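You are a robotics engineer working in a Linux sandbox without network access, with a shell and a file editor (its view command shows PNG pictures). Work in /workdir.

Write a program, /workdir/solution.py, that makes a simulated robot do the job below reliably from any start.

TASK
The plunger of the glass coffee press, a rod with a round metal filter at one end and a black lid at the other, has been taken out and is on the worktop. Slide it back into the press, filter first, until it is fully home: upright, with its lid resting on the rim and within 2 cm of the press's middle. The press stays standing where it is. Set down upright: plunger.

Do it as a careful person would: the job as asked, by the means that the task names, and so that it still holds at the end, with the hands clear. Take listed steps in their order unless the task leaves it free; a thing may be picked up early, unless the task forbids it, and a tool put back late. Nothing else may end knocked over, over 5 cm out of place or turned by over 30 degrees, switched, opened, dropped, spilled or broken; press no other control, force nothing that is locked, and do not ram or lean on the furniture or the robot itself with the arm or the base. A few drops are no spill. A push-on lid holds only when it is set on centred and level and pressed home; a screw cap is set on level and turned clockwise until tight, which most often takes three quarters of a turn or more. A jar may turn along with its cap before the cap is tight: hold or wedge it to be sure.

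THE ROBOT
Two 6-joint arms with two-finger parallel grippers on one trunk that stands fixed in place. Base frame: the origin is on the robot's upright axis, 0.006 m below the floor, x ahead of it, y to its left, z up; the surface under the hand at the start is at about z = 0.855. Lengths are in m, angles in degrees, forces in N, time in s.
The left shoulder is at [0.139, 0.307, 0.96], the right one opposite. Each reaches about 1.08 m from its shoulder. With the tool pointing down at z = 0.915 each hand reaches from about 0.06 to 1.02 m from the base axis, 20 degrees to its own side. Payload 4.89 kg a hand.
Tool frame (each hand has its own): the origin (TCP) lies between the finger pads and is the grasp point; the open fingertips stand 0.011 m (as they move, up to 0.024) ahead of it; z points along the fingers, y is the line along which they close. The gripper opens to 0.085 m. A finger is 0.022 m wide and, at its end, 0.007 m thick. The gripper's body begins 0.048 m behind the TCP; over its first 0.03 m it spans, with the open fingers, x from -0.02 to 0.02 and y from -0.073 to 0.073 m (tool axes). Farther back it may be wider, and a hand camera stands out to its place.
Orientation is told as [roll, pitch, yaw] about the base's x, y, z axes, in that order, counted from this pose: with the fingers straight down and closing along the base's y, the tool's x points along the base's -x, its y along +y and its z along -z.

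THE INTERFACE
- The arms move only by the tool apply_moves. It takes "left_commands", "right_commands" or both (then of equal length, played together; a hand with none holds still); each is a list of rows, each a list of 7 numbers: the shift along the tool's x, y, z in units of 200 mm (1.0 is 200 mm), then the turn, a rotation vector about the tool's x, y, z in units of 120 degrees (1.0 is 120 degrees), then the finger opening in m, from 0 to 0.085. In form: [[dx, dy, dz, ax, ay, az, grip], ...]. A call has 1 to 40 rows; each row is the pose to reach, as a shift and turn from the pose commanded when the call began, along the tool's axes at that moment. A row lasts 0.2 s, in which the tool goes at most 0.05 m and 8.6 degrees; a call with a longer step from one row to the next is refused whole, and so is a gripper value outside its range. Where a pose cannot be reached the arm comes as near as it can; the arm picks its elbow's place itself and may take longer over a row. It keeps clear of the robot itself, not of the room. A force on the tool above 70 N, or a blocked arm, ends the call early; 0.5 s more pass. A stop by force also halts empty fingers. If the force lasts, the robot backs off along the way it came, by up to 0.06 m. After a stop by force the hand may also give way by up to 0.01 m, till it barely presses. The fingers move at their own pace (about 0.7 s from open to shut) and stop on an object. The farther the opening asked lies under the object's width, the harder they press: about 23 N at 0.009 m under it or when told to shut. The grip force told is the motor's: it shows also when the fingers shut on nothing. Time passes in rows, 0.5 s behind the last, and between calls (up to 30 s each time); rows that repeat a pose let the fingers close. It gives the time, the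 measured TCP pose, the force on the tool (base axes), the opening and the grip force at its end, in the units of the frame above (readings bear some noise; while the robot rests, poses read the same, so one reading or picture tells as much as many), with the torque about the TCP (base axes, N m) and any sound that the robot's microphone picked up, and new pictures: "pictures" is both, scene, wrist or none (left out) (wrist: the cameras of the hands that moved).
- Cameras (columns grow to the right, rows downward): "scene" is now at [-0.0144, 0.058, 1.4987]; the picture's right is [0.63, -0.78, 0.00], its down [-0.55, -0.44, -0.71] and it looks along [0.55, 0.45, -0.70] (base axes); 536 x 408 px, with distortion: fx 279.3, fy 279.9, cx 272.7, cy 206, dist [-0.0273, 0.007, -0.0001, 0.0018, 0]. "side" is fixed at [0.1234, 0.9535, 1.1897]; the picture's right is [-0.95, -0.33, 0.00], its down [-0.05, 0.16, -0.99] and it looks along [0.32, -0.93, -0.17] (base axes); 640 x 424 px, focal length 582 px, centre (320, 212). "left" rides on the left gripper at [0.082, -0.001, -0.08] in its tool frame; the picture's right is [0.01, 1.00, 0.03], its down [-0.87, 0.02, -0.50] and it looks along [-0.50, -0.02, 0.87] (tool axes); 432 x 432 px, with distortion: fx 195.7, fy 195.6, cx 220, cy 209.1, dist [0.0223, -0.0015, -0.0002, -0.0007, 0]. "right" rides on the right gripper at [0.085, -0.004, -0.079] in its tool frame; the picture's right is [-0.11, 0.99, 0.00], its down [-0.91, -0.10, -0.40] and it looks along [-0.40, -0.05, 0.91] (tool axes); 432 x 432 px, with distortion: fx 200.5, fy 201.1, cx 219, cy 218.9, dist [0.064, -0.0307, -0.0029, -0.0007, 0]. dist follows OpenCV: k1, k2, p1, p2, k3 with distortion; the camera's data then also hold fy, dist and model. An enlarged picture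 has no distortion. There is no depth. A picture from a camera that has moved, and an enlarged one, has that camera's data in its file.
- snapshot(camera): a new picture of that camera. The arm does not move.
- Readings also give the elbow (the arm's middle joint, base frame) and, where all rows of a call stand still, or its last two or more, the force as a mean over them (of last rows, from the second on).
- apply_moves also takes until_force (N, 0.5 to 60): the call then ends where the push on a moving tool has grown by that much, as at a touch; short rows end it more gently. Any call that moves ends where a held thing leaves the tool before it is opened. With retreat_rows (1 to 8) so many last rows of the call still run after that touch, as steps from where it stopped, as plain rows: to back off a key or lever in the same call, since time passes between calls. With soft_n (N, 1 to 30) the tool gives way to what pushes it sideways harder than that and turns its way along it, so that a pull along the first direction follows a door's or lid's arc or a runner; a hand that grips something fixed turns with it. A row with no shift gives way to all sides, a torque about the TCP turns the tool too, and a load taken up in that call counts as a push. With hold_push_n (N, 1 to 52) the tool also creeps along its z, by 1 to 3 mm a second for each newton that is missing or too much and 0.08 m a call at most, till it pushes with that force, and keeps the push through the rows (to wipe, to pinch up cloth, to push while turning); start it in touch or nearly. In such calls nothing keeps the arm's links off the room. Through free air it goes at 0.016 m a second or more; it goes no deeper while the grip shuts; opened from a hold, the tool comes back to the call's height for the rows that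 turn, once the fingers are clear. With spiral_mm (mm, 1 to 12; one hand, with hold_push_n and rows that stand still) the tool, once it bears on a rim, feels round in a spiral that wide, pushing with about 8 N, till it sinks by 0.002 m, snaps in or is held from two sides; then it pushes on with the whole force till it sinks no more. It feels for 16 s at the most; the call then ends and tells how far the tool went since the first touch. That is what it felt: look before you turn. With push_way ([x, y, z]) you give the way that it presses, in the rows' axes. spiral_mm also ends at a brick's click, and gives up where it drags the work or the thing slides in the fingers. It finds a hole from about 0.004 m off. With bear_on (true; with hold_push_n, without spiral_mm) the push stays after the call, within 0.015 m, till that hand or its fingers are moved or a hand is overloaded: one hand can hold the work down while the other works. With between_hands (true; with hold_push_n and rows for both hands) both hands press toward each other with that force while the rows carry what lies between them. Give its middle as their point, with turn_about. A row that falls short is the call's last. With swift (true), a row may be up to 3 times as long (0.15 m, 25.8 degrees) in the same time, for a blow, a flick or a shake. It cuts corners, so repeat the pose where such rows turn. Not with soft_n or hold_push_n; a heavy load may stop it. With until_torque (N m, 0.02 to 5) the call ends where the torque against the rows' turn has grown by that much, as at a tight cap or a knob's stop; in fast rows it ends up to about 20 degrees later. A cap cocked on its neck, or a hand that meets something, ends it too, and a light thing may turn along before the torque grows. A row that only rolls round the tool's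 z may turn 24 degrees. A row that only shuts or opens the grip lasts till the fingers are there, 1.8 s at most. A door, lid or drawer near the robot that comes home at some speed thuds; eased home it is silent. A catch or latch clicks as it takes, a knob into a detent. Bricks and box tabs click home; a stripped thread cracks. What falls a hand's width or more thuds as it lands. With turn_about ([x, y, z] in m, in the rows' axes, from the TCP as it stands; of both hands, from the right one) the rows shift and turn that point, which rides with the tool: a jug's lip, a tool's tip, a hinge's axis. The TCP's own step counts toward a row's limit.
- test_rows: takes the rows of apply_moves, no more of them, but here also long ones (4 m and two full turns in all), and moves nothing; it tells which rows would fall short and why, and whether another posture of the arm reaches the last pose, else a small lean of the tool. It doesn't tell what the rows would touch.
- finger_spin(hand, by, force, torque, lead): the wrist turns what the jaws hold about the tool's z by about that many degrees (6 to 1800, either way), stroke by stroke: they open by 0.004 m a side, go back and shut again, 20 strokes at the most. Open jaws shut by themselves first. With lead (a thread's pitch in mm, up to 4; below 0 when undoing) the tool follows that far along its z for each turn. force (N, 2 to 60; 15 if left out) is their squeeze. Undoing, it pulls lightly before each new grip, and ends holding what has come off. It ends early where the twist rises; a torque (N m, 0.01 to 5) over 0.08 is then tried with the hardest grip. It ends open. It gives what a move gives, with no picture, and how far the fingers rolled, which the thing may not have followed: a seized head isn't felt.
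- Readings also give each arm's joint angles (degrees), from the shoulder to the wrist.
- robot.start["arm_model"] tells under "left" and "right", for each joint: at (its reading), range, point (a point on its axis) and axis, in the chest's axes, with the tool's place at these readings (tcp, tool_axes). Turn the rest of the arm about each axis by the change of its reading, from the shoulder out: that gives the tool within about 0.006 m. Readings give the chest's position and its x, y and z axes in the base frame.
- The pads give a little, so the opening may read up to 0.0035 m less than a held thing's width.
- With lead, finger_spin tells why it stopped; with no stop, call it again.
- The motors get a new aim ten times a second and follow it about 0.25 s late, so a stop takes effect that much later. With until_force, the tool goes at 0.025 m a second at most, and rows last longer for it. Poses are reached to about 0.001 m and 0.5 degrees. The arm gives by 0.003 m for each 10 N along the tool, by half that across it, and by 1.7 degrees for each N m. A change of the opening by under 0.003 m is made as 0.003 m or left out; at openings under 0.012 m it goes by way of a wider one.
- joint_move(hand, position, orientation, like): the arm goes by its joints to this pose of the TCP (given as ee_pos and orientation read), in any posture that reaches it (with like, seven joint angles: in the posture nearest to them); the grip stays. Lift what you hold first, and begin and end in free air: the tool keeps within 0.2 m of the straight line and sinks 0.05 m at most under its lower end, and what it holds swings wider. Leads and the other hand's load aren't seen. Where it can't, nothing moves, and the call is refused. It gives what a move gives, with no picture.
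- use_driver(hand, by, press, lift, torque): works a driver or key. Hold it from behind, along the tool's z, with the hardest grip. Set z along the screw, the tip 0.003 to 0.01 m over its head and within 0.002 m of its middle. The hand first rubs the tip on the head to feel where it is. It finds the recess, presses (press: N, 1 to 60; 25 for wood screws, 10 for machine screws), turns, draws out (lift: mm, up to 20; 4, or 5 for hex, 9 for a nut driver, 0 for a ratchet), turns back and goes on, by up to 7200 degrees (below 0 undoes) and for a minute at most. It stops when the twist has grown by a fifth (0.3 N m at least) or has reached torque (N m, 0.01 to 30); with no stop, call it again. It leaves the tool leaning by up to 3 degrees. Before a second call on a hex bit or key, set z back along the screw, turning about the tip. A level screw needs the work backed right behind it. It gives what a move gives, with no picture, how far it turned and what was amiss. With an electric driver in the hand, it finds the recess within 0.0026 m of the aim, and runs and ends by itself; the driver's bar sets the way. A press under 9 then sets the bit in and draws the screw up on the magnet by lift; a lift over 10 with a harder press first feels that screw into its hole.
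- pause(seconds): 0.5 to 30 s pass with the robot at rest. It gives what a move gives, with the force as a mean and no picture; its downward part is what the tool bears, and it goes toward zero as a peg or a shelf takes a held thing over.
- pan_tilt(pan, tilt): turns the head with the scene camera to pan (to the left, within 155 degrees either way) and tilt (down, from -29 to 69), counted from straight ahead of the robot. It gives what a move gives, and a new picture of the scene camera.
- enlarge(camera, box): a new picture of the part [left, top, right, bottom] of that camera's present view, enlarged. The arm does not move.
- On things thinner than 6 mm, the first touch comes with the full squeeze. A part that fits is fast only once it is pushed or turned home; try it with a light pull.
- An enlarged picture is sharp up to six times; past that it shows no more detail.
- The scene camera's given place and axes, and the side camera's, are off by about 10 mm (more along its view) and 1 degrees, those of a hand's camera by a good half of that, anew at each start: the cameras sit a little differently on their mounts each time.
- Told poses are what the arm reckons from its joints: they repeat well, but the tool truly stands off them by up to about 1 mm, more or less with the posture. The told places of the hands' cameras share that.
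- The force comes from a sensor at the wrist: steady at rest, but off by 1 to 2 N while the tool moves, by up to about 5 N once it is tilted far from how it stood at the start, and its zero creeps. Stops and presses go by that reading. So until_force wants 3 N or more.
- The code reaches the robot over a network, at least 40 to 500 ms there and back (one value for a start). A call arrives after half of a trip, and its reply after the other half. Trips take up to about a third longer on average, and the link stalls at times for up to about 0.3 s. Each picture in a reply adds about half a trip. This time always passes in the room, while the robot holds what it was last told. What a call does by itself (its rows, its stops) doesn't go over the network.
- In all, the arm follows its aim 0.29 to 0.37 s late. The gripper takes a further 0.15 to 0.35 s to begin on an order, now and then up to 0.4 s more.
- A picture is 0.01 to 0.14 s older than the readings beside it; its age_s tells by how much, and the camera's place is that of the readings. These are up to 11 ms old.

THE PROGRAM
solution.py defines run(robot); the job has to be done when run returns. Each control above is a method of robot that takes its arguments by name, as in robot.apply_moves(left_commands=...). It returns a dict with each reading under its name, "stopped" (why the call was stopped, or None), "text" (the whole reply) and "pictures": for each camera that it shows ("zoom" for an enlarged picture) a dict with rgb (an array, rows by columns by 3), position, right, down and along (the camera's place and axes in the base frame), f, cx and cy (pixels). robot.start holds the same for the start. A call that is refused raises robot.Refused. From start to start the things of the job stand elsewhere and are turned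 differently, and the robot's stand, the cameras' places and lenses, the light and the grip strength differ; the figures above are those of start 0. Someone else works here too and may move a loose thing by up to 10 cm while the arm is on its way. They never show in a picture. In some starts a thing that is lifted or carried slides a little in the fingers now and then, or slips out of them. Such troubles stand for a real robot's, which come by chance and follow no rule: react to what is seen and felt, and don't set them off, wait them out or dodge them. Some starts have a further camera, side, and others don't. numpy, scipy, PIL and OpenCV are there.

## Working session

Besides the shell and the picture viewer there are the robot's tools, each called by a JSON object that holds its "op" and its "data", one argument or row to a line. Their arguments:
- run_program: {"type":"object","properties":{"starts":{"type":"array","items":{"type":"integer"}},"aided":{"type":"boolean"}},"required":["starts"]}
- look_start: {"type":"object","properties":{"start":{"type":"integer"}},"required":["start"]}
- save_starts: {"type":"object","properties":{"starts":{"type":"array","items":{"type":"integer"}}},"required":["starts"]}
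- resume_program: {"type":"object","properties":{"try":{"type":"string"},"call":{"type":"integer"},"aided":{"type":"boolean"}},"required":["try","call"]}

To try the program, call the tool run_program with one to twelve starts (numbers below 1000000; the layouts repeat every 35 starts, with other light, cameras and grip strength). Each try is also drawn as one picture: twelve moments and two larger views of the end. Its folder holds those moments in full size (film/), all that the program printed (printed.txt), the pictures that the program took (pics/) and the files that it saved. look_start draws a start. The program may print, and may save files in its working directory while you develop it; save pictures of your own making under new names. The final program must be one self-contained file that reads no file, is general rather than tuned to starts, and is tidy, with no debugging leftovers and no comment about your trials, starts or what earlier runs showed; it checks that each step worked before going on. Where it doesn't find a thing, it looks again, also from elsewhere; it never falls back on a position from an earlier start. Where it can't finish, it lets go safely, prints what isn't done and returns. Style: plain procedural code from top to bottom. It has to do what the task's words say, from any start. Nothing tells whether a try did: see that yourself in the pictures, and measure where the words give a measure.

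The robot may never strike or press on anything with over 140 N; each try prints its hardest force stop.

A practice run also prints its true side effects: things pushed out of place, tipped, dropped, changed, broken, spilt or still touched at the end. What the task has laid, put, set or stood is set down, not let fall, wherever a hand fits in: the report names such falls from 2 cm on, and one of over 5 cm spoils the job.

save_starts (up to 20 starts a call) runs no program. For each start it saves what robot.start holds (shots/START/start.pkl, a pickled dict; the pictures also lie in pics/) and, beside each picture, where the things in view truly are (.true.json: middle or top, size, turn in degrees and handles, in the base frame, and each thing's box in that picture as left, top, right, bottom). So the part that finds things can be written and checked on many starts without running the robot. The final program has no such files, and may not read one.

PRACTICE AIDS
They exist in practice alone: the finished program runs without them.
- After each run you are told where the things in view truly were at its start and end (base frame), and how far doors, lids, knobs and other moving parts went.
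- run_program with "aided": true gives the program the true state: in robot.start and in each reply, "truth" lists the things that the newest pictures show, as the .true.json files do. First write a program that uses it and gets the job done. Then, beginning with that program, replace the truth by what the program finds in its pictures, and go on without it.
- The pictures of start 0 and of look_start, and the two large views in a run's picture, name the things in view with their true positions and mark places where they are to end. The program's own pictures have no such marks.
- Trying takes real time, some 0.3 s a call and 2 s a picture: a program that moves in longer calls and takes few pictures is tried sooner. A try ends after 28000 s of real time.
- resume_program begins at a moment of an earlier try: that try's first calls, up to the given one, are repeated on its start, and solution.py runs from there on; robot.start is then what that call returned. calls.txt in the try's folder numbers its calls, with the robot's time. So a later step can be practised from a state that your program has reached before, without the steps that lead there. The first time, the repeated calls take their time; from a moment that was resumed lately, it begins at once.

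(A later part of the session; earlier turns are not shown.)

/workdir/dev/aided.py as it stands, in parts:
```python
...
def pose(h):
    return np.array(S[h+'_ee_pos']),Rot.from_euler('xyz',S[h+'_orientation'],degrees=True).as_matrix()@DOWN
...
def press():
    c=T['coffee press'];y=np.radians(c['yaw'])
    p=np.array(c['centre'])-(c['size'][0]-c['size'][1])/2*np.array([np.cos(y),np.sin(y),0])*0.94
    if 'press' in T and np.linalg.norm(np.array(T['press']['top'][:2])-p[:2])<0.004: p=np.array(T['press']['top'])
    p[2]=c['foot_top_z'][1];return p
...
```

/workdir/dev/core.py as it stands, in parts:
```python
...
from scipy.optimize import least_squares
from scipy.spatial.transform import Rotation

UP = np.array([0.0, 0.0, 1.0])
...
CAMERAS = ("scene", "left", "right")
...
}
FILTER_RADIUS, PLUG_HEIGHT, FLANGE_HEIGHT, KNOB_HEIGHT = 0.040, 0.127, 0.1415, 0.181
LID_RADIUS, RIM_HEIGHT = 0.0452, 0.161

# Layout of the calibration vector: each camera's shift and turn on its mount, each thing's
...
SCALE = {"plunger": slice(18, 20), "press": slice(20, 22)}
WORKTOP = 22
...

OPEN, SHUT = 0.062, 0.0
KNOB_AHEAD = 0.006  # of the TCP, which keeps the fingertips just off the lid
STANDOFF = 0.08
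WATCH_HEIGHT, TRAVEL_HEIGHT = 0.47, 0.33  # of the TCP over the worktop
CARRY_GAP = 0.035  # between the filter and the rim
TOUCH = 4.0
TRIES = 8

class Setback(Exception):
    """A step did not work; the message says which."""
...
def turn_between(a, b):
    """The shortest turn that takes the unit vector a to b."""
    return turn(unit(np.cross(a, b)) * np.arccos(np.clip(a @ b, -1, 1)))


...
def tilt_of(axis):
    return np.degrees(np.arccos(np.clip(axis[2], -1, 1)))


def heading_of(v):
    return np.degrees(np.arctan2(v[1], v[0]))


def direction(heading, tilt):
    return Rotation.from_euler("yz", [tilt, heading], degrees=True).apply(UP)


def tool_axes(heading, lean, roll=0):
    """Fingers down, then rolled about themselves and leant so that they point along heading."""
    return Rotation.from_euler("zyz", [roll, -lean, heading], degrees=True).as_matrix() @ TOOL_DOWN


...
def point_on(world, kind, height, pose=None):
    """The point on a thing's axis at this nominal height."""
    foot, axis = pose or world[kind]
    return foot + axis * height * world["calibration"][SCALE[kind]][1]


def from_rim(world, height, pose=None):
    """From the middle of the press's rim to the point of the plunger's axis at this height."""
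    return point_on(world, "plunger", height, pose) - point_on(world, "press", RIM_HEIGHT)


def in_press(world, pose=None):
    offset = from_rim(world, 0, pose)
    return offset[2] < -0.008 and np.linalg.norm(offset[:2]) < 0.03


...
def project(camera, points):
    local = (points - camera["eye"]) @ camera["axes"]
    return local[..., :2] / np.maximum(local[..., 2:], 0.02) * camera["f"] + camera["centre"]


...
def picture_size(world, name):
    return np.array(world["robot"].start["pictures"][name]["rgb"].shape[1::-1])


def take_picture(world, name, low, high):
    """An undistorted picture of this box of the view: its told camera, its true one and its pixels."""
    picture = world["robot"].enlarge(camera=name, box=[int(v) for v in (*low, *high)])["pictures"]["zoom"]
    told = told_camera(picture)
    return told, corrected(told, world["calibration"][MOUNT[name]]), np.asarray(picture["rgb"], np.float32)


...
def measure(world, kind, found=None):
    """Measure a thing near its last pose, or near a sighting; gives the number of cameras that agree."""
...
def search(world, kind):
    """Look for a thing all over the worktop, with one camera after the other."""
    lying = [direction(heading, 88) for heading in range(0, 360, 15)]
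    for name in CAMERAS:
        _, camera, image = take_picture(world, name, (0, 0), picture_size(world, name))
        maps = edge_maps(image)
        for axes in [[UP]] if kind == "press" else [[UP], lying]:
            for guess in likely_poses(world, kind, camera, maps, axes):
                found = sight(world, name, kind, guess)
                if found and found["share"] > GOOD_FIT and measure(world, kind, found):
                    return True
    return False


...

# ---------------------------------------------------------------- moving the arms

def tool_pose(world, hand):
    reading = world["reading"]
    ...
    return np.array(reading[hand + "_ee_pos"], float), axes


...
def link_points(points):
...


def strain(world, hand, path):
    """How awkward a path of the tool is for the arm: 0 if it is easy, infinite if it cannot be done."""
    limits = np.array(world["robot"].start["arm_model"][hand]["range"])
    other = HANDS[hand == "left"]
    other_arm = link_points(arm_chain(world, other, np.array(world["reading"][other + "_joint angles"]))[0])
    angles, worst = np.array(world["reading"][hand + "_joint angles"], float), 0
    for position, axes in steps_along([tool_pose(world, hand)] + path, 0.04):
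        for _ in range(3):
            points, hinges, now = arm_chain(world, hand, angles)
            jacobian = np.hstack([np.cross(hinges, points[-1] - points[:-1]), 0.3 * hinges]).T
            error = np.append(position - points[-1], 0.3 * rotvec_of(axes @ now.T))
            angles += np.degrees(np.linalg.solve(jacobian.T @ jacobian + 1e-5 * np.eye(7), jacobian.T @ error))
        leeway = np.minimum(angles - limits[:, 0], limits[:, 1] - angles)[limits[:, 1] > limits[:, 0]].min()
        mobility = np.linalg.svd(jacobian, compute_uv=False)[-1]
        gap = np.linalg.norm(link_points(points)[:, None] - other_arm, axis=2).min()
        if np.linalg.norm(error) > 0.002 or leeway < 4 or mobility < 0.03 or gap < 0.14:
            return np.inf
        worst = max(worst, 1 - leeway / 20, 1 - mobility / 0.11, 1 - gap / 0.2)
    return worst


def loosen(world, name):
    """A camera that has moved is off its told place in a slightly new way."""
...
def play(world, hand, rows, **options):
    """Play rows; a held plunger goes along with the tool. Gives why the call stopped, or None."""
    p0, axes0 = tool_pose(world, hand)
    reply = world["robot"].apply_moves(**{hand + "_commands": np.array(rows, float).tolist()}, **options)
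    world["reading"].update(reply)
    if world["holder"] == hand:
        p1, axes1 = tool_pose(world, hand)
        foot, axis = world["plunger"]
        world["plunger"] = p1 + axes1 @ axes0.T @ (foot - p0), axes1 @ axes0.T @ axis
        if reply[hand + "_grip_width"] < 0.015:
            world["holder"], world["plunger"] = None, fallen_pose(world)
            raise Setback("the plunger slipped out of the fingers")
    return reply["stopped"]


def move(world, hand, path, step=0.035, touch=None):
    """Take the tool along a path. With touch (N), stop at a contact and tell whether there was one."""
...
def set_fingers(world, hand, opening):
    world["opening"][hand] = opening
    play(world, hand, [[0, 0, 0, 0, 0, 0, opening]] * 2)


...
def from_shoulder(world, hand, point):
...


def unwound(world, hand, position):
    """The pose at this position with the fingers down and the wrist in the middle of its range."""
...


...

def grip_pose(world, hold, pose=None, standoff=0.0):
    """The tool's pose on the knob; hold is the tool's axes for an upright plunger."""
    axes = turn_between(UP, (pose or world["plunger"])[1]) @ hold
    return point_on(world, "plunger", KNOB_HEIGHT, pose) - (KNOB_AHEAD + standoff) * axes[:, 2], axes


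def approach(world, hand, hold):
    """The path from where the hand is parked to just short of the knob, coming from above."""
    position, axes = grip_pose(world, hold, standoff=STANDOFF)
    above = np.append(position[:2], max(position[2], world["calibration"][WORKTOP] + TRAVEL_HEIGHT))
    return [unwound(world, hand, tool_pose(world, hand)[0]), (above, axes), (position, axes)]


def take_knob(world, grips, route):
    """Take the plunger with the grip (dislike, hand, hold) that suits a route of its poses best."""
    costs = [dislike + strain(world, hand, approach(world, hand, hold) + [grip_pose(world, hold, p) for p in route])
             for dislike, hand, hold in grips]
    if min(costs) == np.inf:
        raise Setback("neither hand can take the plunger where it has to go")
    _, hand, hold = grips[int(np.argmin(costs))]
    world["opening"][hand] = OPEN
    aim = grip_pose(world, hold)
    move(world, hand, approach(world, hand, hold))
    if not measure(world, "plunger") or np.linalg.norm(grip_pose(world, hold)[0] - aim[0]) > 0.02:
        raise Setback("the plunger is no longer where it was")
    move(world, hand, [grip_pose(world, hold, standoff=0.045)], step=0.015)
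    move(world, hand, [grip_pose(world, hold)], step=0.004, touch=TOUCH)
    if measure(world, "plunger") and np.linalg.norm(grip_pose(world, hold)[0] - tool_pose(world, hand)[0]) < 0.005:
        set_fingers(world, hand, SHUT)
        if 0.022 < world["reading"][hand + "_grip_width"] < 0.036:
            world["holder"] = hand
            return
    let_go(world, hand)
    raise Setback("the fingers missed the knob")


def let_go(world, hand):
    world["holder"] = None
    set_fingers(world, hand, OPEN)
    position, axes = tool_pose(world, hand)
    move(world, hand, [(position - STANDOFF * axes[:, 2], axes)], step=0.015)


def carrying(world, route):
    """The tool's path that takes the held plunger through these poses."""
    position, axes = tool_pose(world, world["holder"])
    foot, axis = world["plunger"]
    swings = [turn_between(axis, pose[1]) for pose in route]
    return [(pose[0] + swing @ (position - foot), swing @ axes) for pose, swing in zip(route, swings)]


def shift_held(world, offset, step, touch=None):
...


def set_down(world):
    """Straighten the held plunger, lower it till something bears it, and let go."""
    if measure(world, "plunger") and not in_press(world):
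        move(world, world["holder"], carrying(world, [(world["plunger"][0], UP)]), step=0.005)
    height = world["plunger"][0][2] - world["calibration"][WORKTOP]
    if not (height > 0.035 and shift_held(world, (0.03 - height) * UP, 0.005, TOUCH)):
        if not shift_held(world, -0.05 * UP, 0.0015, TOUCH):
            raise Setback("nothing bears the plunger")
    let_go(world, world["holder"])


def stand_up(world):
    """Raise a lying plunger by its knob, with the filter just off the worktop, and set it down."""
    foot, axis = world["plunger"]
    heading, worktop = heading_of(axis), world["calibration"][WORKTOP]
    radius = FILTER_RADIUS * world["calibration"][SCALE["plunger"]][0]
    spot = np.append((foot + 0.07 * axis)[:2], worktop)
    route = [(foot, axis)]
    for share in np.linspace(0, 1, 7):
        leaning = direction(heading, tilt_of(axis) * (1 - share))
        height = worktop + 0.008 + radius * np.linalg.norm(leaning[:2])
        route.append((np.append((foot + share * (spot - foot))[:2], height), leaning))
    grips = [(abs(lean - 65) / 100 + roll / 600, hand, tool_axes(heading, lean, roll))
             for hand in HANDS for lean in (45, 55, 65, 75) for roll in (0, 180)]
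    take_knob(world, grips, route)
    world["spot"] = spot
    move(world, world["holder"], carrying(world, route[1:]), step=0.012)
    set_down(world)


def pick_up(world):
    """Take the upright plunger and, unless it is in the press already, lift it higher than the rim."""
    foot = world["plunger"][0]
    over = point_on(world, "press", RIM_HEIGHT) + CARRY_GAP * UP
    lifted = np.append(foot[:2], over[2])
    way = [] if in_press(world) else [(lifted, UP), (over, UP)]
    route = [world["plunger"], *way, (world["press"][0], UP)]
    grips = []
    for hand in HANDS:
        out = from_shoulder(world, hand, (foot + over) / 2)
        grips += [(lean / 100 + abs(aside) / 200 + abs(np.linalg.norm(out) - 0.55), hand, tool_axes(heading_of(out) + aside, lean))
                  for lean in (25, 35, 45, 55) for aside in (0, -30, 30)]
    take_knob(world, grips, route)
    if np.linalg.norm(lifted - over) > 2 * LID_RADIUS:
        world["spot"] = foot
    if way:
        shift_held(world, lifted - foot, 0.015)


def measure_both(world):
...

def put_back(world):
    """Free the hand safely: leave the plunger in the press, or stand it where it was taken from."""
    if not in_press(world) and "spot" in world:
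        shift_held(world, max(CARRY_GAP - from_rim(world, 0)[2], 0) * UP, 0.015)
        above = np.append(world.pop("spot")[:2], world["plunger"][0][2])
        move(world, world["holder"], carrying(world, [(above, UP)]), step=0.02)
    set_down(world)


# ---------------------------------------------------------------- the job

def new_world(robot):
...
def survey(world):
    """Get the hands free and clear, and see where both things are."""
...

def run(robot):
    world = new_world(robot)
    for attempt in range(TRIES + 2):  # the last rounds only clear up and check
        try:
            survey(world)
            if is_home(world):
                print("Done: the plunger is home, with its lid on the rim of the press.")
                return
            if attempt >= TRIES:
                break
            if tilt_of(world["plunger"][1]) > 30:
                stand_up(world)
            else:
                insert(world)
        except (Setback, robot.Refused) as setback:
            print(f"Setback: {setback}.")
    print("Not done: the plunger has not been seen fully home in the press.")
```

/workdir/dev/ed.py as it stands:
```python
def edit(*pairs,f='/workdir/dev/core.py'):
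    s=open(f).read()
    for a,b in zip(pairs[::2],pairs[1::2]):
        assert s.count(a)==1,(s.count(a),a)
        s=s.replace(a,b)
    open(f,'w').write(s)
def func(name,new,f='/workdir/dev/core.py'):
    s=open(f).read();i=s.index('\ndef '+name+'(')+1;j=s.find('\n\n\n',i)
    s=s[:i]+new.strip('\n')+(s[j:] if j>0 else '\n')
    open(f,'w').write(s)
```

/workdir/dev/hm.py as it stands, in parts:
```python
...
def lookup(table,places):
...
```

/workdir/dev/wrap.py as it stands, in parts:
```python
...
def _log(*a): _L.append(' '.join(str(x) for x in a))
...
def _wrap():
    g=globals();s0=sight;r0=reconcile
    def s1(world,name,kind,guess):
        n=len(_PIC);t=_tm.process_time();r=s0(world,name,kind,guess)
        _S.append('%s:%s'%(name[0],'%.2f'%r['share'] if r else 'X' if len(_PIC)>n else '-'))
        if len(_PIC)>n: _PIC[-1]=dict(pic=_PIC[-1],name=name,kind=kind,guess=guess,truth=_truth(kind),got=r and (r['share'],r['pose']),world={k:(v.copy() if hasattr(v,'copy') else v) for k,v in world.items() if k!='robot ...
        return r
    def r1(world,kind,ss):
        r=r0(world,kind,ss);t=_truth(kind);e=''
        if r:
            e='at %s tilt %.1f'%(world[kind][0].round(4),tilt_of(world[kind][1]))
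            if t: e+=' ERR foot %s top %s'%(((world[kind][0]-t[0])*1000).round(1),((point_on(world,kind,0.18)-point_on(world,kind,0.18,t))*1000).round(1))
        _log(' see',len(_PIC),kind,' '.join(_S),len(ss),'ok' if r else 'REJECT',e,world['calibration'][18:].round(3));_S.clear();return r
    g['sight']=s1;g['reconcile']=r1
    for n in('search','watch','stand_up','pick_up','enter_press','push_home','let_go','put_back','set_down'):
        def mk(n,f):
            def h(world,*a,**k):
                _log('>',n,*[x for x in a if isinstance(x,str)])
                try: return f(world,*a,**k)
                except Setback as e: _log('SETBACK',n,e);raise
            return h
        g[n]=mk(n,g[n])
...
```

View /workdir/pics/a.png

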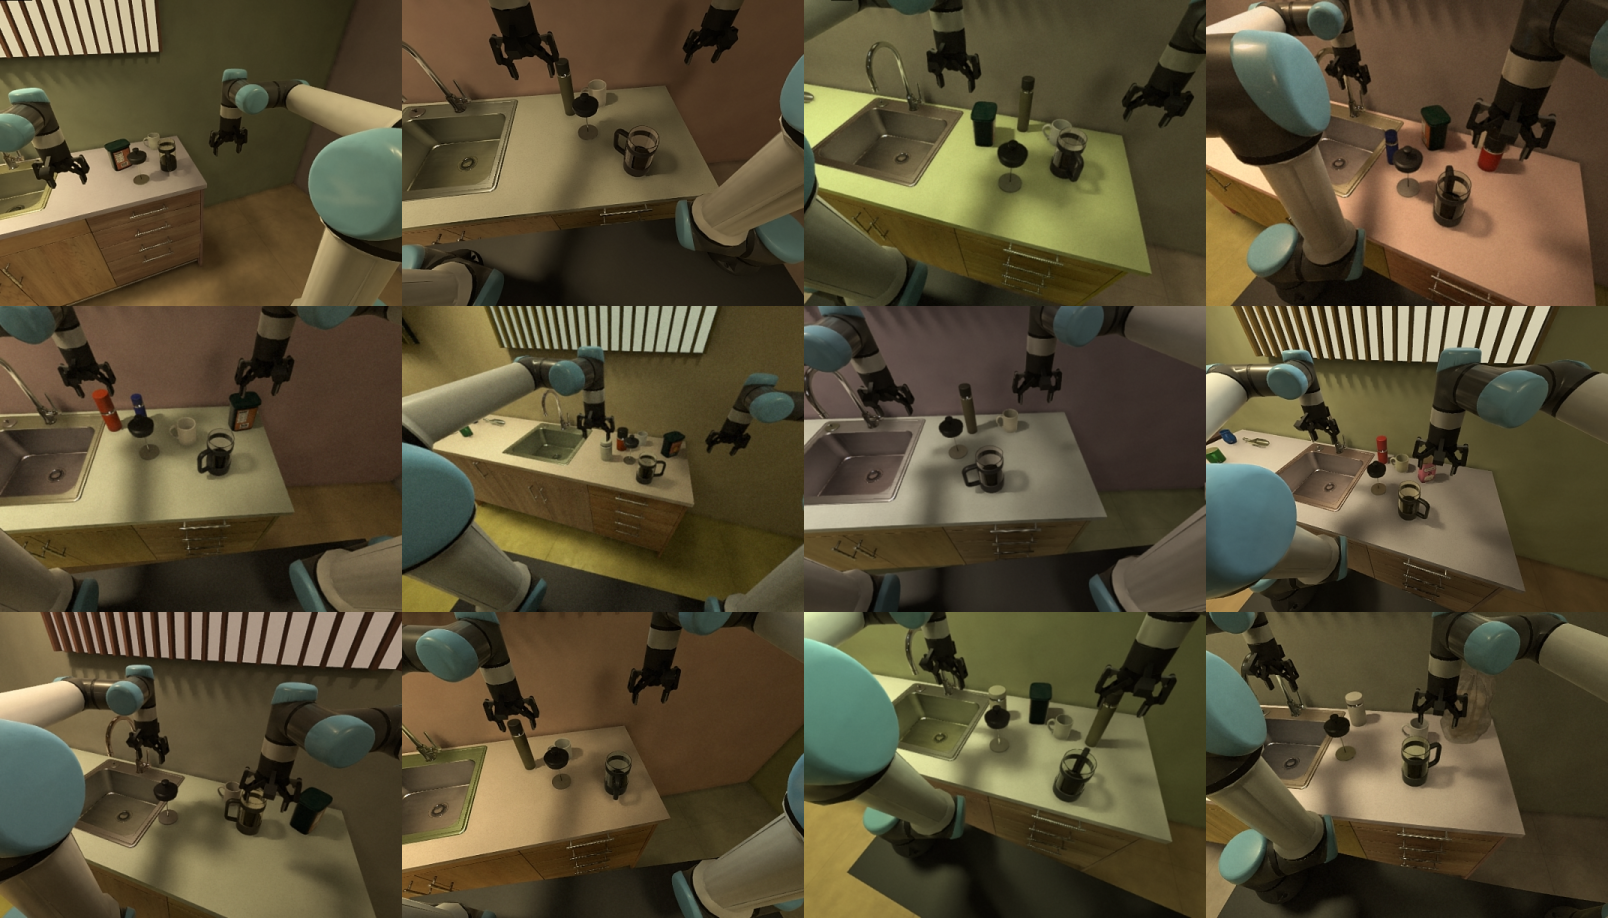

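```bash
cd /workdir/dev && sed -i "s/if t.get('centre') and t\['centre'\]\[2\]>0.85/if t.get('centre') and t.get('size') and t['centre'][2]>0.85/" hm.py && python hm.py 2 9 18 10 && cp ../pics/a.png ../pics/hm1.png
```

```text
0.28325653076171875
0.26060938835144043
0.2496047019958496
0.2368640899658203
```

View /workdir/pics/hm1.png

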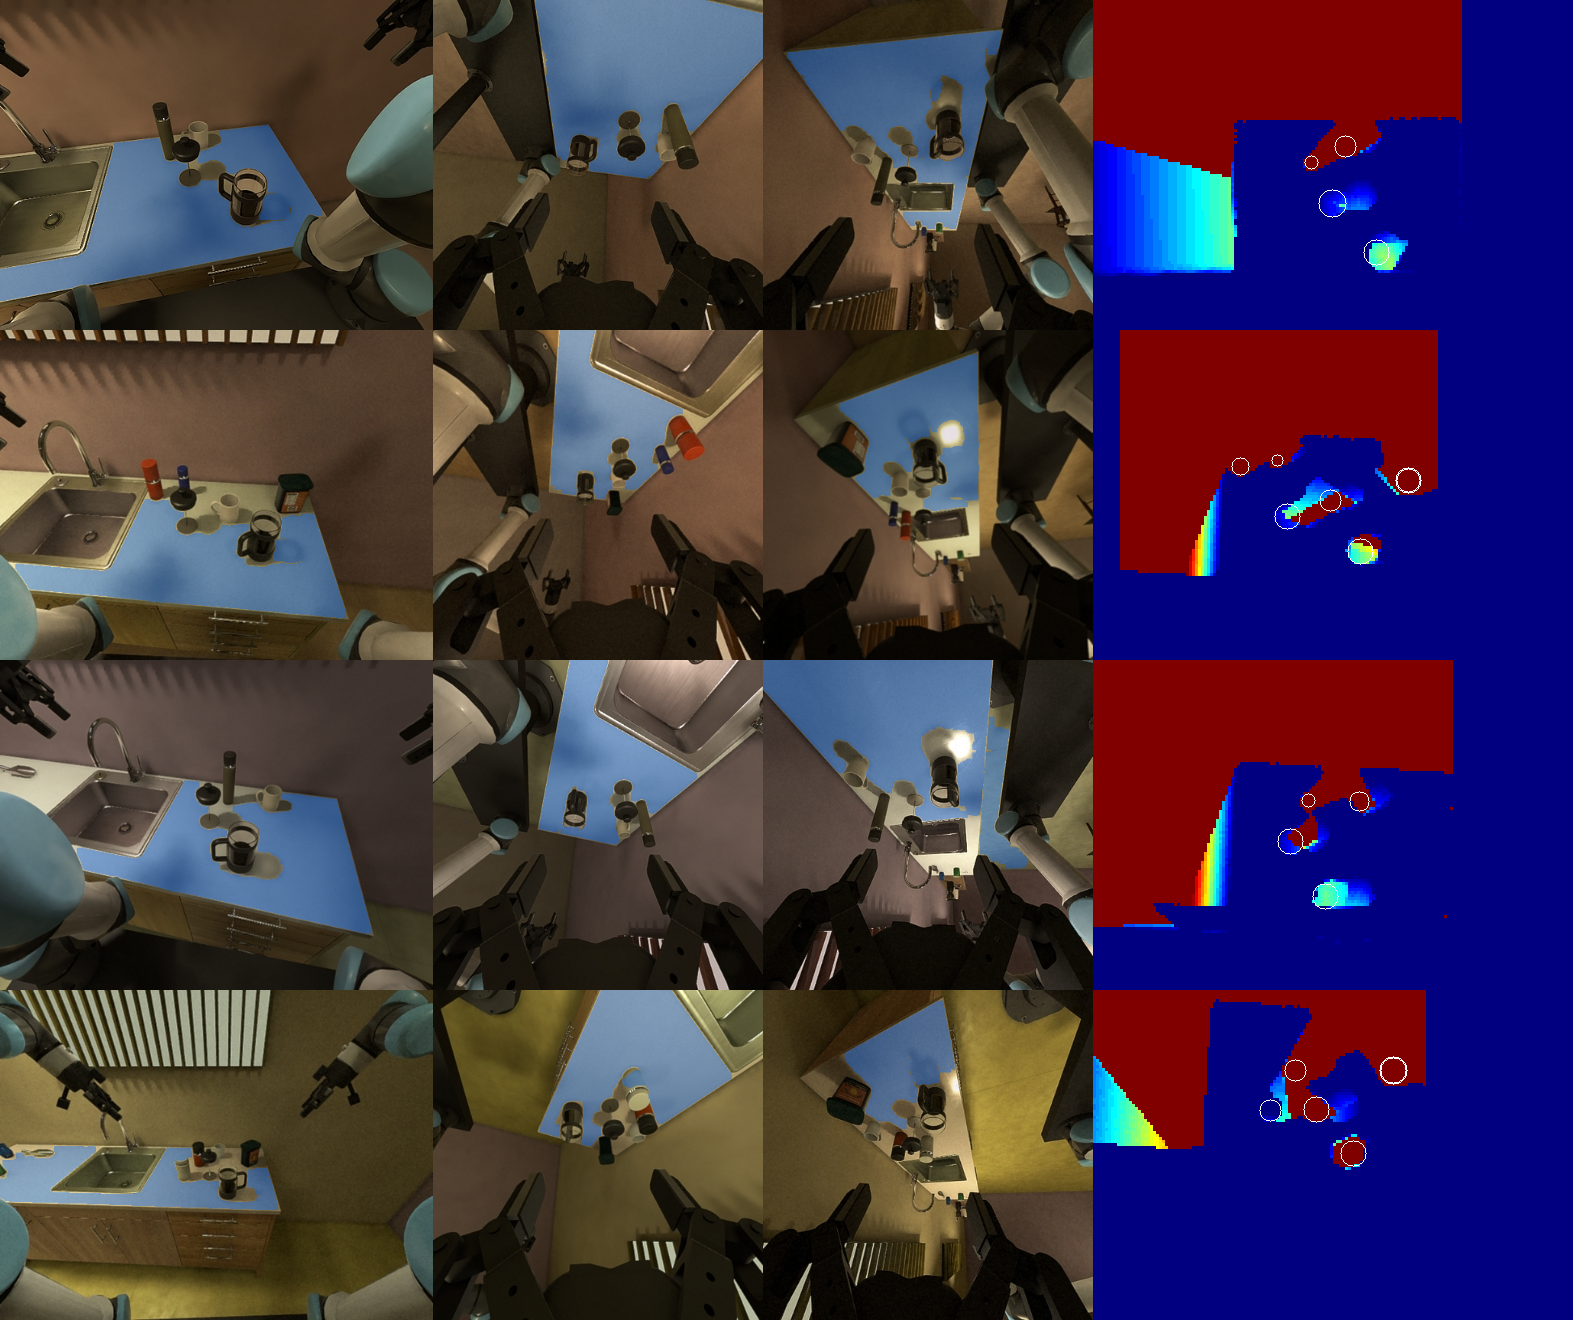

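```bash
cd /workdir/dev && python - <<'EOF'
from ed import *
edit('''from scipy.spatial.transform import Rotation''','''from scipy.spatial import cKDTree
from scipy.spatial.transform import Rotation''',
'''FILTER_RADIUS, PLUG_HEIGHT, FLANGE_HEIGHT, KNOB_HEIGHT = 0.040, 0.127, 0.1415, 0.181
LID_RADIUS, RIM_HEIGHT = 0.0452, 0.161
''','''FILTER_RADIUS, LID_RADIUS = 0.040, 0.0452
PLUG_HEIGHT, FLANGE_HEIGHT, RIM_HEIGHT = 0.127, 0.1415, 0.161

# Where the plunger can be held. The knob sits ahead of the TCP to keep the fingertips off the lid.
KNOB = {"height": 0.181, "ahead": 0.006, "opening": 0.062, "width": (0.022, 0.036)}
ROD = {"height": 0.075, "ahead": 0.002, "opening": 0.035, "width": (0.001, 0.008)}
''',
'''OPEN, SHUT = 0.062, 0.0
KNOB_AHEAD = 0.006  # of the TCP, which keeps the fingertips just off the lid
STANDOFF''','''STANDOFF''',
'''TOUCH = 4.0
''','''CLUTTER_HEIGHT = 0.25  # assumed for things whose tops cannot be told
TOUCH = 4.0
''',
'''    lying = [direction(heading, 88) for heading in range(0, 360, 15)]
''','''    lying, propped = ([direction(heading, tilt) for heading in range(0, 360, 15)] for tilt in (88, 52))
''','''else [[UP], lying]:''','''else [[UP], lying, propped]:''',
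'''# ---------------------------------------------------------------- moving the arms
''','''def lookup(table, pixels):
    cols, rows = np.moveaxis(np.round(pixels).astype(int), -1, 0)
    inside = (cols >= 0) & (rows >= 0) & (cols < table.shape[1]) & (rows < table.shape[0])
    return table[rows * inside, cols * inside] * inside


def bare_worktop(world, camera, image):
    """The pixels of a whole view that belong to the plain area round the press."""
    level = np.log(cv2.GaussianBlur(image, (0, 0), 1.0) + 25)
    slope = np.hypot(cv2.Sobel(level, cv2.CV_32F, 1, 0), cv2.Sobel(level, cv2.CV_32F, 0, 1)).max(2) / 8
    _, areas = cv2.connectedComponents(cv2.erode(np.uint8(slope < 0.03), np.ones((5, 5))), connectivity=4)
    ring = [radius * direction(heading, 90) for radius in (0.08, 0.13, 0.18) for heading in range(0, 360, 15)]
    hits = lookup(areas, project(camera, world["press"][0] + ring))
    return cv2.dilate(np.uint8((areas > 0) & (areas == np.bincount(hits, hits > 0).argmax())), np.ones((7, 7)))


def map_worktop(world):
    """Points where something other than the plunger may stand, and places where nothing can be laid."""
    heights = world["calibration"][WORKTOP] + np.arange(0, CLUTTER_HEIGHT, 0.03)
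    grid = np.stack(np.meshgrid(np.arange(0, 1.3, 0.015), np.arange(-0.8, 0.8, 0.015), heights, indexing="ij"), -1)
    shaft = np.array([point_on(world, "plunger", height) for height in np.linspace(0, 0.16, 9)])
    empty = cKDTree(shaft[:, :2]).query(grid[..., :2])[0] < LID_RADIUS + 0.005
    for name in CAMERAS:
        _, camera, image = take_picture(world, name, (0, 0), picture_size(world, name))
        empty |= lookup(bare_worktop(world, camera, image), project(camera, grid)) > 0
    empty = np.logical_or.accumulate(empty, axis=2)
    free = empty[:, :, 2]  # what seems lower than this is a shadow
    behind_front_edge = np.logical_or.accumulate(free, axis=0)
    return cKDTree(grid[~empty & (behind_front_edge & ~free)[..., None]]), cKDTree(grid[~free, 0, :2])


# ---------------------------------------------------------------- moving the arms
''',
'''def strain(world, hand, path):
    """How awkward a path of the tool is for the arm: 0 if it is easy, infinite if it cannot be done."""''',
'''def strain(world, hand, path, clutter=None):
    """How awkward a path of the tool is: 0 if easy, over 1 if close to clutter, infinite if impossible."""''',
'''        worst = max(worst, 1 - leeway / 20, 1 - mobility / 0.11, 1 - gap / 0.2)
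''','''        worst = max(worst, 1 - leeway / 20, 1 - mobility / 0.11, 1 - gap / 0.2)
        if clutter:
            bulk = np.vstack([link_points(points)[:-1], position + axes @ world["cameras"][hand]["eye"]])
            worst = max(worst, 4 * (1 - clutter.query(bulk, distance_upper_bound=0.1)[0].min() / 0.1))
''',
'''        if reply[hand + "_grip_width"] < 0.015:
''','''        if reply[hand + "_grip_width"] < 0.7 * world["held by"]["width"][0]:
''',
'''    world["opening"][hand] = opening
    play''','''    world["opening"][hand] = opening
    play''')
func('grip_pose','''
def grip_pose(world, grip, pose=None, standoff=0.0):
    """The tool's pose for a grip (hand, part, the tool's axes if the plunger were upright)."""
    _, part, upright_axes = grip
    axes = turn_between(UP, (pose or world["plunger"])[1]) @ upright_axes
    return point_on(world, "plunger", part["height"], pose) - (part["ahead"] + standoff) * axes[:, 2], axes


def tool_path(tool, route):
    """The tool's poses that take the plunger from the first pose of a route through the others."""
    (position, axes), (foot, axis) = tool, route[0]
    swings = [turn_between(axis, pose[1]) for pose in route[1:]]
    return [(pose[0] + swing @ (position - foot), swing @ axes) for pose, swing in zip(route[1:], swings)]
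''')
func('approach','''
def approach(world, grip, pose=None):
    """The path from where the hand is parked to just short of a grip, coming from above."""
    position, axes = grip_pose(world, grip, pose, STANDOFF)
    above = np.append(position[:2], max(position[2], world["calibration"][WORKTOP] + TRAVEL_HEIGHT))
    return [unwound(world, grip[0], tool_pose(world, grip[0])[0]), (above, axes), (position, axes)]


def best_grip(world, choices, route, clutter=None):
    """Of the choices (dislike, grip): the lowest cost for a route of the plunger, and that grip."""
    best = np.inf, None
    for dislike, grip in sorted(choices, key=lambda choice: choice[0]):
        if dislike < best[0]:
            tool = grip_pose(world, grip, route[0])
            path = approach(world, grip, route[0]) + [tool] + tool_path(tool, route)
            best = min(best, (dislike + strain(world, grip[0], path, clutter), grip), key=lambda option: option[0])
    return best
''')
func('take_knob','''
def take(world, grip):
    """Close the fingers on the plunger, checking on the way that it has not been moved."""
    if not grip:
        raise Setback("neither hand can take the plunger where it has to go")
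    hand, part, _ = grip
    world["opening"][hand], world["held by"] = part["opening"], part
    aim, path = grip_pose(world, grip), approach(world, grip)
    move(world, hand, path[:-1])
    if move(world, hand, path[-1:], step=0.005, touch=TOUCH):
        raise Setback("something is in the hand's way")
    if not measure(world, "plunger") or np.linalg.norm(grip_pose(world, grip)[0] - aim[0]) > 0.02:
        raise Setback("the plunger is no longer where it was")
    move(world, hand, [grip_pose(world, grip, standoff=0.045), grip_pose(world, grip)], step=0.004, touch=TOUCH)
    if measure(world, "plunger") and np.linalg.norm(grip_pose(world, grip)[0] - tool_pose(world, hand)[0]) < 0.005:
        set_fingers(world, hand, 0)
        if part["width"][0] < world["reading"][hand + "_grip_width"] < part["width"][1]:
            world["holder"] = hand
            return
    let_go(world, hand)
    raise Setback("the fingers missed the plunger")
''')
func('let_go','''
def let_go(world, hand):
    world["holder"] = None
    set_fingers(world, hand, world["held by"]["opening"])
    position, axes = tool_pose(world, hand)
    move(world, hand, [(position - STANDOFF * axes[:, 2], axes)], step=0.015)
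''')
func('carrying','''
def carrying(world, route):
    """The tool's path that takes the held plunger through these poses."""
    return tool_path(tool_pose(world, world["holder"]), [world["plunger"], *route])
''')
func('set_down','''
def resting(world, spot, axis):
    """The plunger's pose with this axis and with its filter touching the worktop at this spot."""
    radius = FILTER_RADIUS * world["calibration"][SCALE["plunger"]][0]
    return np.append(spot[:2], world["calibration"][WORKTOP] + radius * np.linalg.norm(axis[:2])), axis


def set_down(world, axis):
    """Line the held plunger up with this axis, lower it till something bears it, and let go."""
    if measure(world, "plunger") and not in_press(world):
        move(world, world["holder"], carrying(world, [(world["plunger"][0], axis)]), step=0.005)
    height = (world["plunger"][0] - resting(world, *world["plunger"])[0])[2]
    if not (height > 0.035 and shift_held(world, (0.03 - height) * UP, 0.005, TOUCH)):
        if not shift_held(world, -0.05 * UP, 0.0015, TOUCH):
            raise Setback("nothing bears the plunger")
    let_go(world, world["holder"])
''')
func('stand_up','''
def raising(world, pose):
    """The choices of grip, and the route, to raise a lying plunger with its filter just off the worktop."""
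    foot, axis = pose
    route = [pose]
    for share in np.linspace(0, 1, 7):
        low, leaning = resting(world, foot + 0.07 * share * axis, direction(heading_of(axis), tilt_of(axis) * (1 - share)))
        route.append((low + 0.008 * UP, leaning))
    return [(abs(lean - 62) / 100 + roll / 600 + abs(aside) / 150, (hand, KNOB, tool_axes(heading_of(axis) + aside, lean, roll)))
            for hand in HANDS for lean in (48, 62, 76) for roll in (0, 180) for aside in (0, -30, 30)], route


def lay_in_the_open(world, clutter, off_limits):
    """Lift a lying plunger by its rod and lay it where there is room to stand it up, if that can be done."""
    foot, axis = world["plunger"]
    heading, high = heading_of(axis), (CLUTTER_HEIGHT + 0.02) * UP
    poses = [resting(world, np.array([x, y]), direction(heading + swing, 87))
             for x in np.arange(0.2, 0.9, 0.05) for y in np.arange(-0.5, 0.5, 0.05) for swing in range(-120, 121, 30)]
    poses.sort(key=lambda pose: 0.1 * np.linalg.norm(pose[0] - foot)
               - off_limits.query(np.linspace(pose[0], pose[0] + 0.22 * pose[1], 6)[:, :2])[0].min())
    choices = [((lean - 87 + abs(aside)) / 150, (hand, ROD, tool_axes(heading + aside, lean, roll)))
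               for hand in HANDS for lean, roll in ((87, 0), (87, 180), (112, 180)) for aside in (0, -30, 30)]
    for goal in poses[:40]:
        route = [(foot, axis), (np.append(foot[:2], goal[0][2]) + high, axis), (goal[0] + high, goal[1]), goal]
        _, grip = best_grip(world, choices, route, clutter)
        if grip and best_grip(world, *raising(world, goal), clutter)[0] < 0.8:
            take(world, grip)
            world["spot"] = world["plunger"]
            move(world, world["holder"], carrying(world, route[1:3]), step=0.015)
            set_down(world, goal[1])
            survey(world)
            return


def stand_up(world):
    """Raise a lying plunger by its knob and set it down upright."""
    clutter, off_limits = map_worktop(world)
    if tilt_of(world["plunger"][1]) > 65 and best_grip(world, *raising(world, world["plunger"]), clutter)[0] > 1:
        lay_in_the_open(world, clutter, off_limits)
    choices, route = raising(world, world["plunger"])
    take(world, best_grip(world, choices, route, clutter)[1])
    world["spot"] = route[-1]
    move(world, world["holder"], carrying(world, route[1:]), step=0.012)
    set_down(world, UP)
''')
func('pick_up','''
def pick_up(world):
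    """Take the upright plunger and, unless it is in the press already, lift it higher than the rim."""
    foot = world["plunger"][0]
    over = point_on(world, "press", RIM_HEIGHT) + CARRY_GAP * UP
    lifted = np.append(foot[:2], over[2])
    way = [] if in_press(world) else [(lifted, UP), (over, UP)]
    choices = []
    for hand in HANDS:
        out = from_shoulder(world, hand, (foot + over) / 2)
        stretch = abs(np.linalg.norm(out) - 0.55)
        choices += [(stretch + lean / 100 + abs(aside) / 200, (hand, KNOB, tool_axes(heading_of(out) + aside, lean)))
                    for lean in (25, 35, 45, 55) for aside in (0, -30, 30)]
    take(world, best_grip(world, choices, [world["plunger"], *way, world["press"]])[1])
    if np.linalg.norm(lifted - over) > 2 * LID_RADIUS:
        world["spot"] = foot, UP
    if way:
        shift_held(world, lifted - foot, 0.015)
''')
func('put_back','''
def put_back(world):
    """Free the hand safely: leave the plunger in the press, or set it down where it was taken from."""
    foot, axis = world["plunger"] if in_press(world) else world.pop("spot", world["plunger"])
    if np.linalg.norm((foot - world["plunger"][0])[:2]) > 0.01:
        shift_held(world, max(CARRY_GAP - from_rim(world, 0)[2], 0) * UP, 0.015)
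        above = np.append(foot[:2], world["plunger"][0][2])
        move(world, world["holder"], carrying(world, [(above, axis)]), step=0.02)
    set_down(world, axis)
''')
EOF
cat > tlie.py <<'EOF'
"""offline: toppled plungers in real scenes; what does the planner do?"""
import pickle,sys,time,numpy as np,core as C
from multiprocessing import Pool
class Stop(Exception): pass
def tk(world,grip): raise Stop(grip)
C.take=tk
def do(s):
    d=pickle.load(open(f'/workdir/runs/013_start{s}/views.pkl','rb'))
    class R:
        start=d['start']
        def enlarge(camera,box): return {'pictures':{'zoom':d['pics'][camera]}}
    ob={(t['name'],tuple(t['centre'])):t for t in d['truth'] if t.get('centre') and t.get('size') and t['centre'][2]>0.85 and t['name']!='plunger' and 'cap' not in t['name'] and 'lid' not in t['name']}.values()
    out=[];tm=0
    for hd in range(-180,180,30):
        w=dict(d['world'],robot=R);w['plunger']=C.resting(w,w['plunger'][0],C.direction(hd,86.6));f,a=w['plunger']
        gap=min(np.linalg.norm((f+h*a-t['centre'])[:2])-min(t['size'][:2])/2-r for t in ob for h,r in((0.14,0.03),(0.18,0.012)))
        if gap<0: out.append('  --  ');continue
        t0=time.process_time()
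        try: C.stand_up(w)
        except Stop as e:
            g=e.args[0]
            if not g: out.append(' NONE ')
            else:
                p,ax=C.grip_pose(w,g);sp=[(p+ax@np.array(o),r) for o,r in(((0,0,0),.012),((0,.03,0),.012),((0,-.03,0),.012),((0,.045,-.06),.022),((0,-.045,-.06),.022),((0,0,-.11),.04),((0,0,-.17),.045),((0,0,-.24),.06),((.085,0,-.09),.025))]
                cl=min(np.hypot(max(np.linalg.norm((q-t['centre'])[:2])-min(t['size'][:2])/2,0),max(q[2]-t['centre'][2]-t['size'][2]/2-.02,0))-r for t in ob for q,r in sp)
                out.append('%s%s%4d'%('K' if g[1] is C.KNOB else 'R',g[0][0],cl*1000))
        tm=max(tm,time.process_time()-t0)
    return '%2d %s '%(s,f[:2].round(2))+' '.join(out)+' t%.0f'%tm
with Pool(2) as p: print('\n'.join(p.map(do,[1,2,3,8,9,10,18,20,22,27,29,31],1)))
EOF
time OMP_NUM_THREADS=1 python tlie.py
```

```text
 1 [0.84 0.07] Rl 117 Rl  77 Rl  38   --     --    NONE  Rl  67 Rl  95 Rl 117 Rl 158 Rl 144 Rl 102 t18
 2 [ 0.52 -0.01] Kl  49   --   Rl  21 Kr  70 Kr  79 Rl  38   --     --   Rl  39 Kl 102 Kl 164 Kr 148 t3
 3 [0.47 0.11] Kl 265 Rl 134 Rl  94 Rl  68   --   Rl  62 Rl  62 Rl  72 Rl 124 Rl 112 Rl 147 Rl 183 t4
 8 [0.44 0.26] Kl 145 Rl  40   --     --   Rl  22 Rl  28 Rl  23   --     --   Rl  18 Rl  50 Kl 210 t36
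 9 [0.57 0.15] Rl 103 Rr  88 Rl  49   --     --   Rl  29   --   Rl  23 Rl  36 Rl  95 Rl 127 Rl 141 t4
10 [0.8  0.05] Rl  41   --   Rl  20 Rl  17 Rl  78 Rl  79 Rl  57 Rl  -2 Rl -23   --   Rl  24 Rl  23 t29
18 [0.59 0.14] Rl  48   --   Rl  34 Rl  46 Rl  16   --   Rl  12 Rl  29 Rl  70 Rl 112 Rl 122 Rl  81 t4
20 [0.51 0.29] Kl 112 Rl  94   --   Rl  71 Rl  60 Rl  61 Rr  85 Rr  60 Rl  62 Rl  78 Rl 121 Rl 163 t10
22 [0.62 0.24] Rl 141 Rl  95 Rr  84 Rl  21   --   Rl  65 Rl  73 Rl 119 Rl 162 Rl 191 Rl 195 Rl 137 t4
27 [0.52 0.07] Kl 156 Kl  67 Rl  89 Rl  71 Kr  78 Rl   3   --   Rl   3   --   Rl  71 Kl 143 Kr 217 t8
29 [0.48 0.28] Kl 158 Kl 121 Kl  61 Kl  49 Rl  60 Rl  57 Rl  47   --   Rl  63 Rl  77 Rl 107 Kl 276 t15
31 [0.52 0.38] Kl 182 Kl 145 Kl  78 Rl 100 Kl  13 Kl  37   --   Rl  70 Rl  82 Rl 115 Rl 142 Rl 133 t6
real	6m15.703s
user	11m52.751s
sys	0m1.607s
```

```bash
cd /workdir/dev && cat > pre.py <<'EOF'

_DIRS={}
def _pre(rb):
    w=new_world(rb);survey(w);f=w['plunger'][0]
    hd=min(_DIRS.items(),key=lambda kv:np.linalg.norm(np.array(kv[0])-f[:2]))[1];d=direction(hd,90);k=point_on(w,'plunger',0.192)
    opts=[]
    for h in HANDS:
        for lean in (0,20,40):
            ax=tool_axes(heading_of(from_shoulder(w,h,f)),lean)
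            path=[(k-0.045*d+0.12*UP,ax),(k-0.045*d,ax),(k+0.06*d,ax),(k+0.06*d+0.12*UP,ax)]
            opts.append((strain(w,h,path)+lean/50,h,path))
    _,h,path=min(opts,key=lambda o:o[0]);w['opening'][h]=0.0
    move(w,h,path[:2]);move(w,h,path[2:3],step=0.008);move(w,h,path[3:]);set_fingers(w,h,0.085)
    r=rb.apply_moves(left_commands=[[0,0,0,0,0,0,0.085]]*8,right_commands=[[0,0,0,0,0,0,0.085]]*8,pictures='both')
    rb.start=dict(rb.start,**r);_log('> ====')
EOF
cat > mkpre.py <<'EOF'
import sys,json,glob
D={}
for a in sys.argv[1:]:
    s,h=map(int,a.split(':'))
    for f in glob.glob(f'/workdir/shots/{s}/pics/*.true.json'):
        T=json.load(open(f));T=T if isinstance(T,list) else next(v for v in T.values() if isinstance(v,list))
        for t in T:
            if t['name']=='plunger': D[tuple(t['centre'][:2])]=h
open('/workdir/solution.py','w').write(open('core.py').read()+open('pre.py').read().replace('_DIRS={}','_DIRS=%r'%D)+open('wrap.py').read());print(D)
EOF
sed -i "s/'stand_up','pick_up'/'stand_up','lay_in_the_open','pick_up'/" wrap.py
python - <<'EOF'
from ed import *
edit('''def run(robot):
    world = new_world(robot)
''','''def run(robot):
    world, setbacks = new_world(robot), []
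''','''            print(f"Setback: {setback}.")
''','''            print(f"Setback: {setback}.")
            setbacks.append(str(setback))
            if not world["holder"] and sum("nowhere" in text for text in setbacks) > 1:
                break
''')
EOF
python mkpre.py 9:-15 18:20 27:30 22:-20 3:0 2:-90
```

```text
{(0.572, 0.146): -15, (0.59, 0.136): 20, (0.522, 0.076): 30, (0.616, 0.238): -20, (0.472, 0.114): 0, (0.517, -0.004): -90}
```

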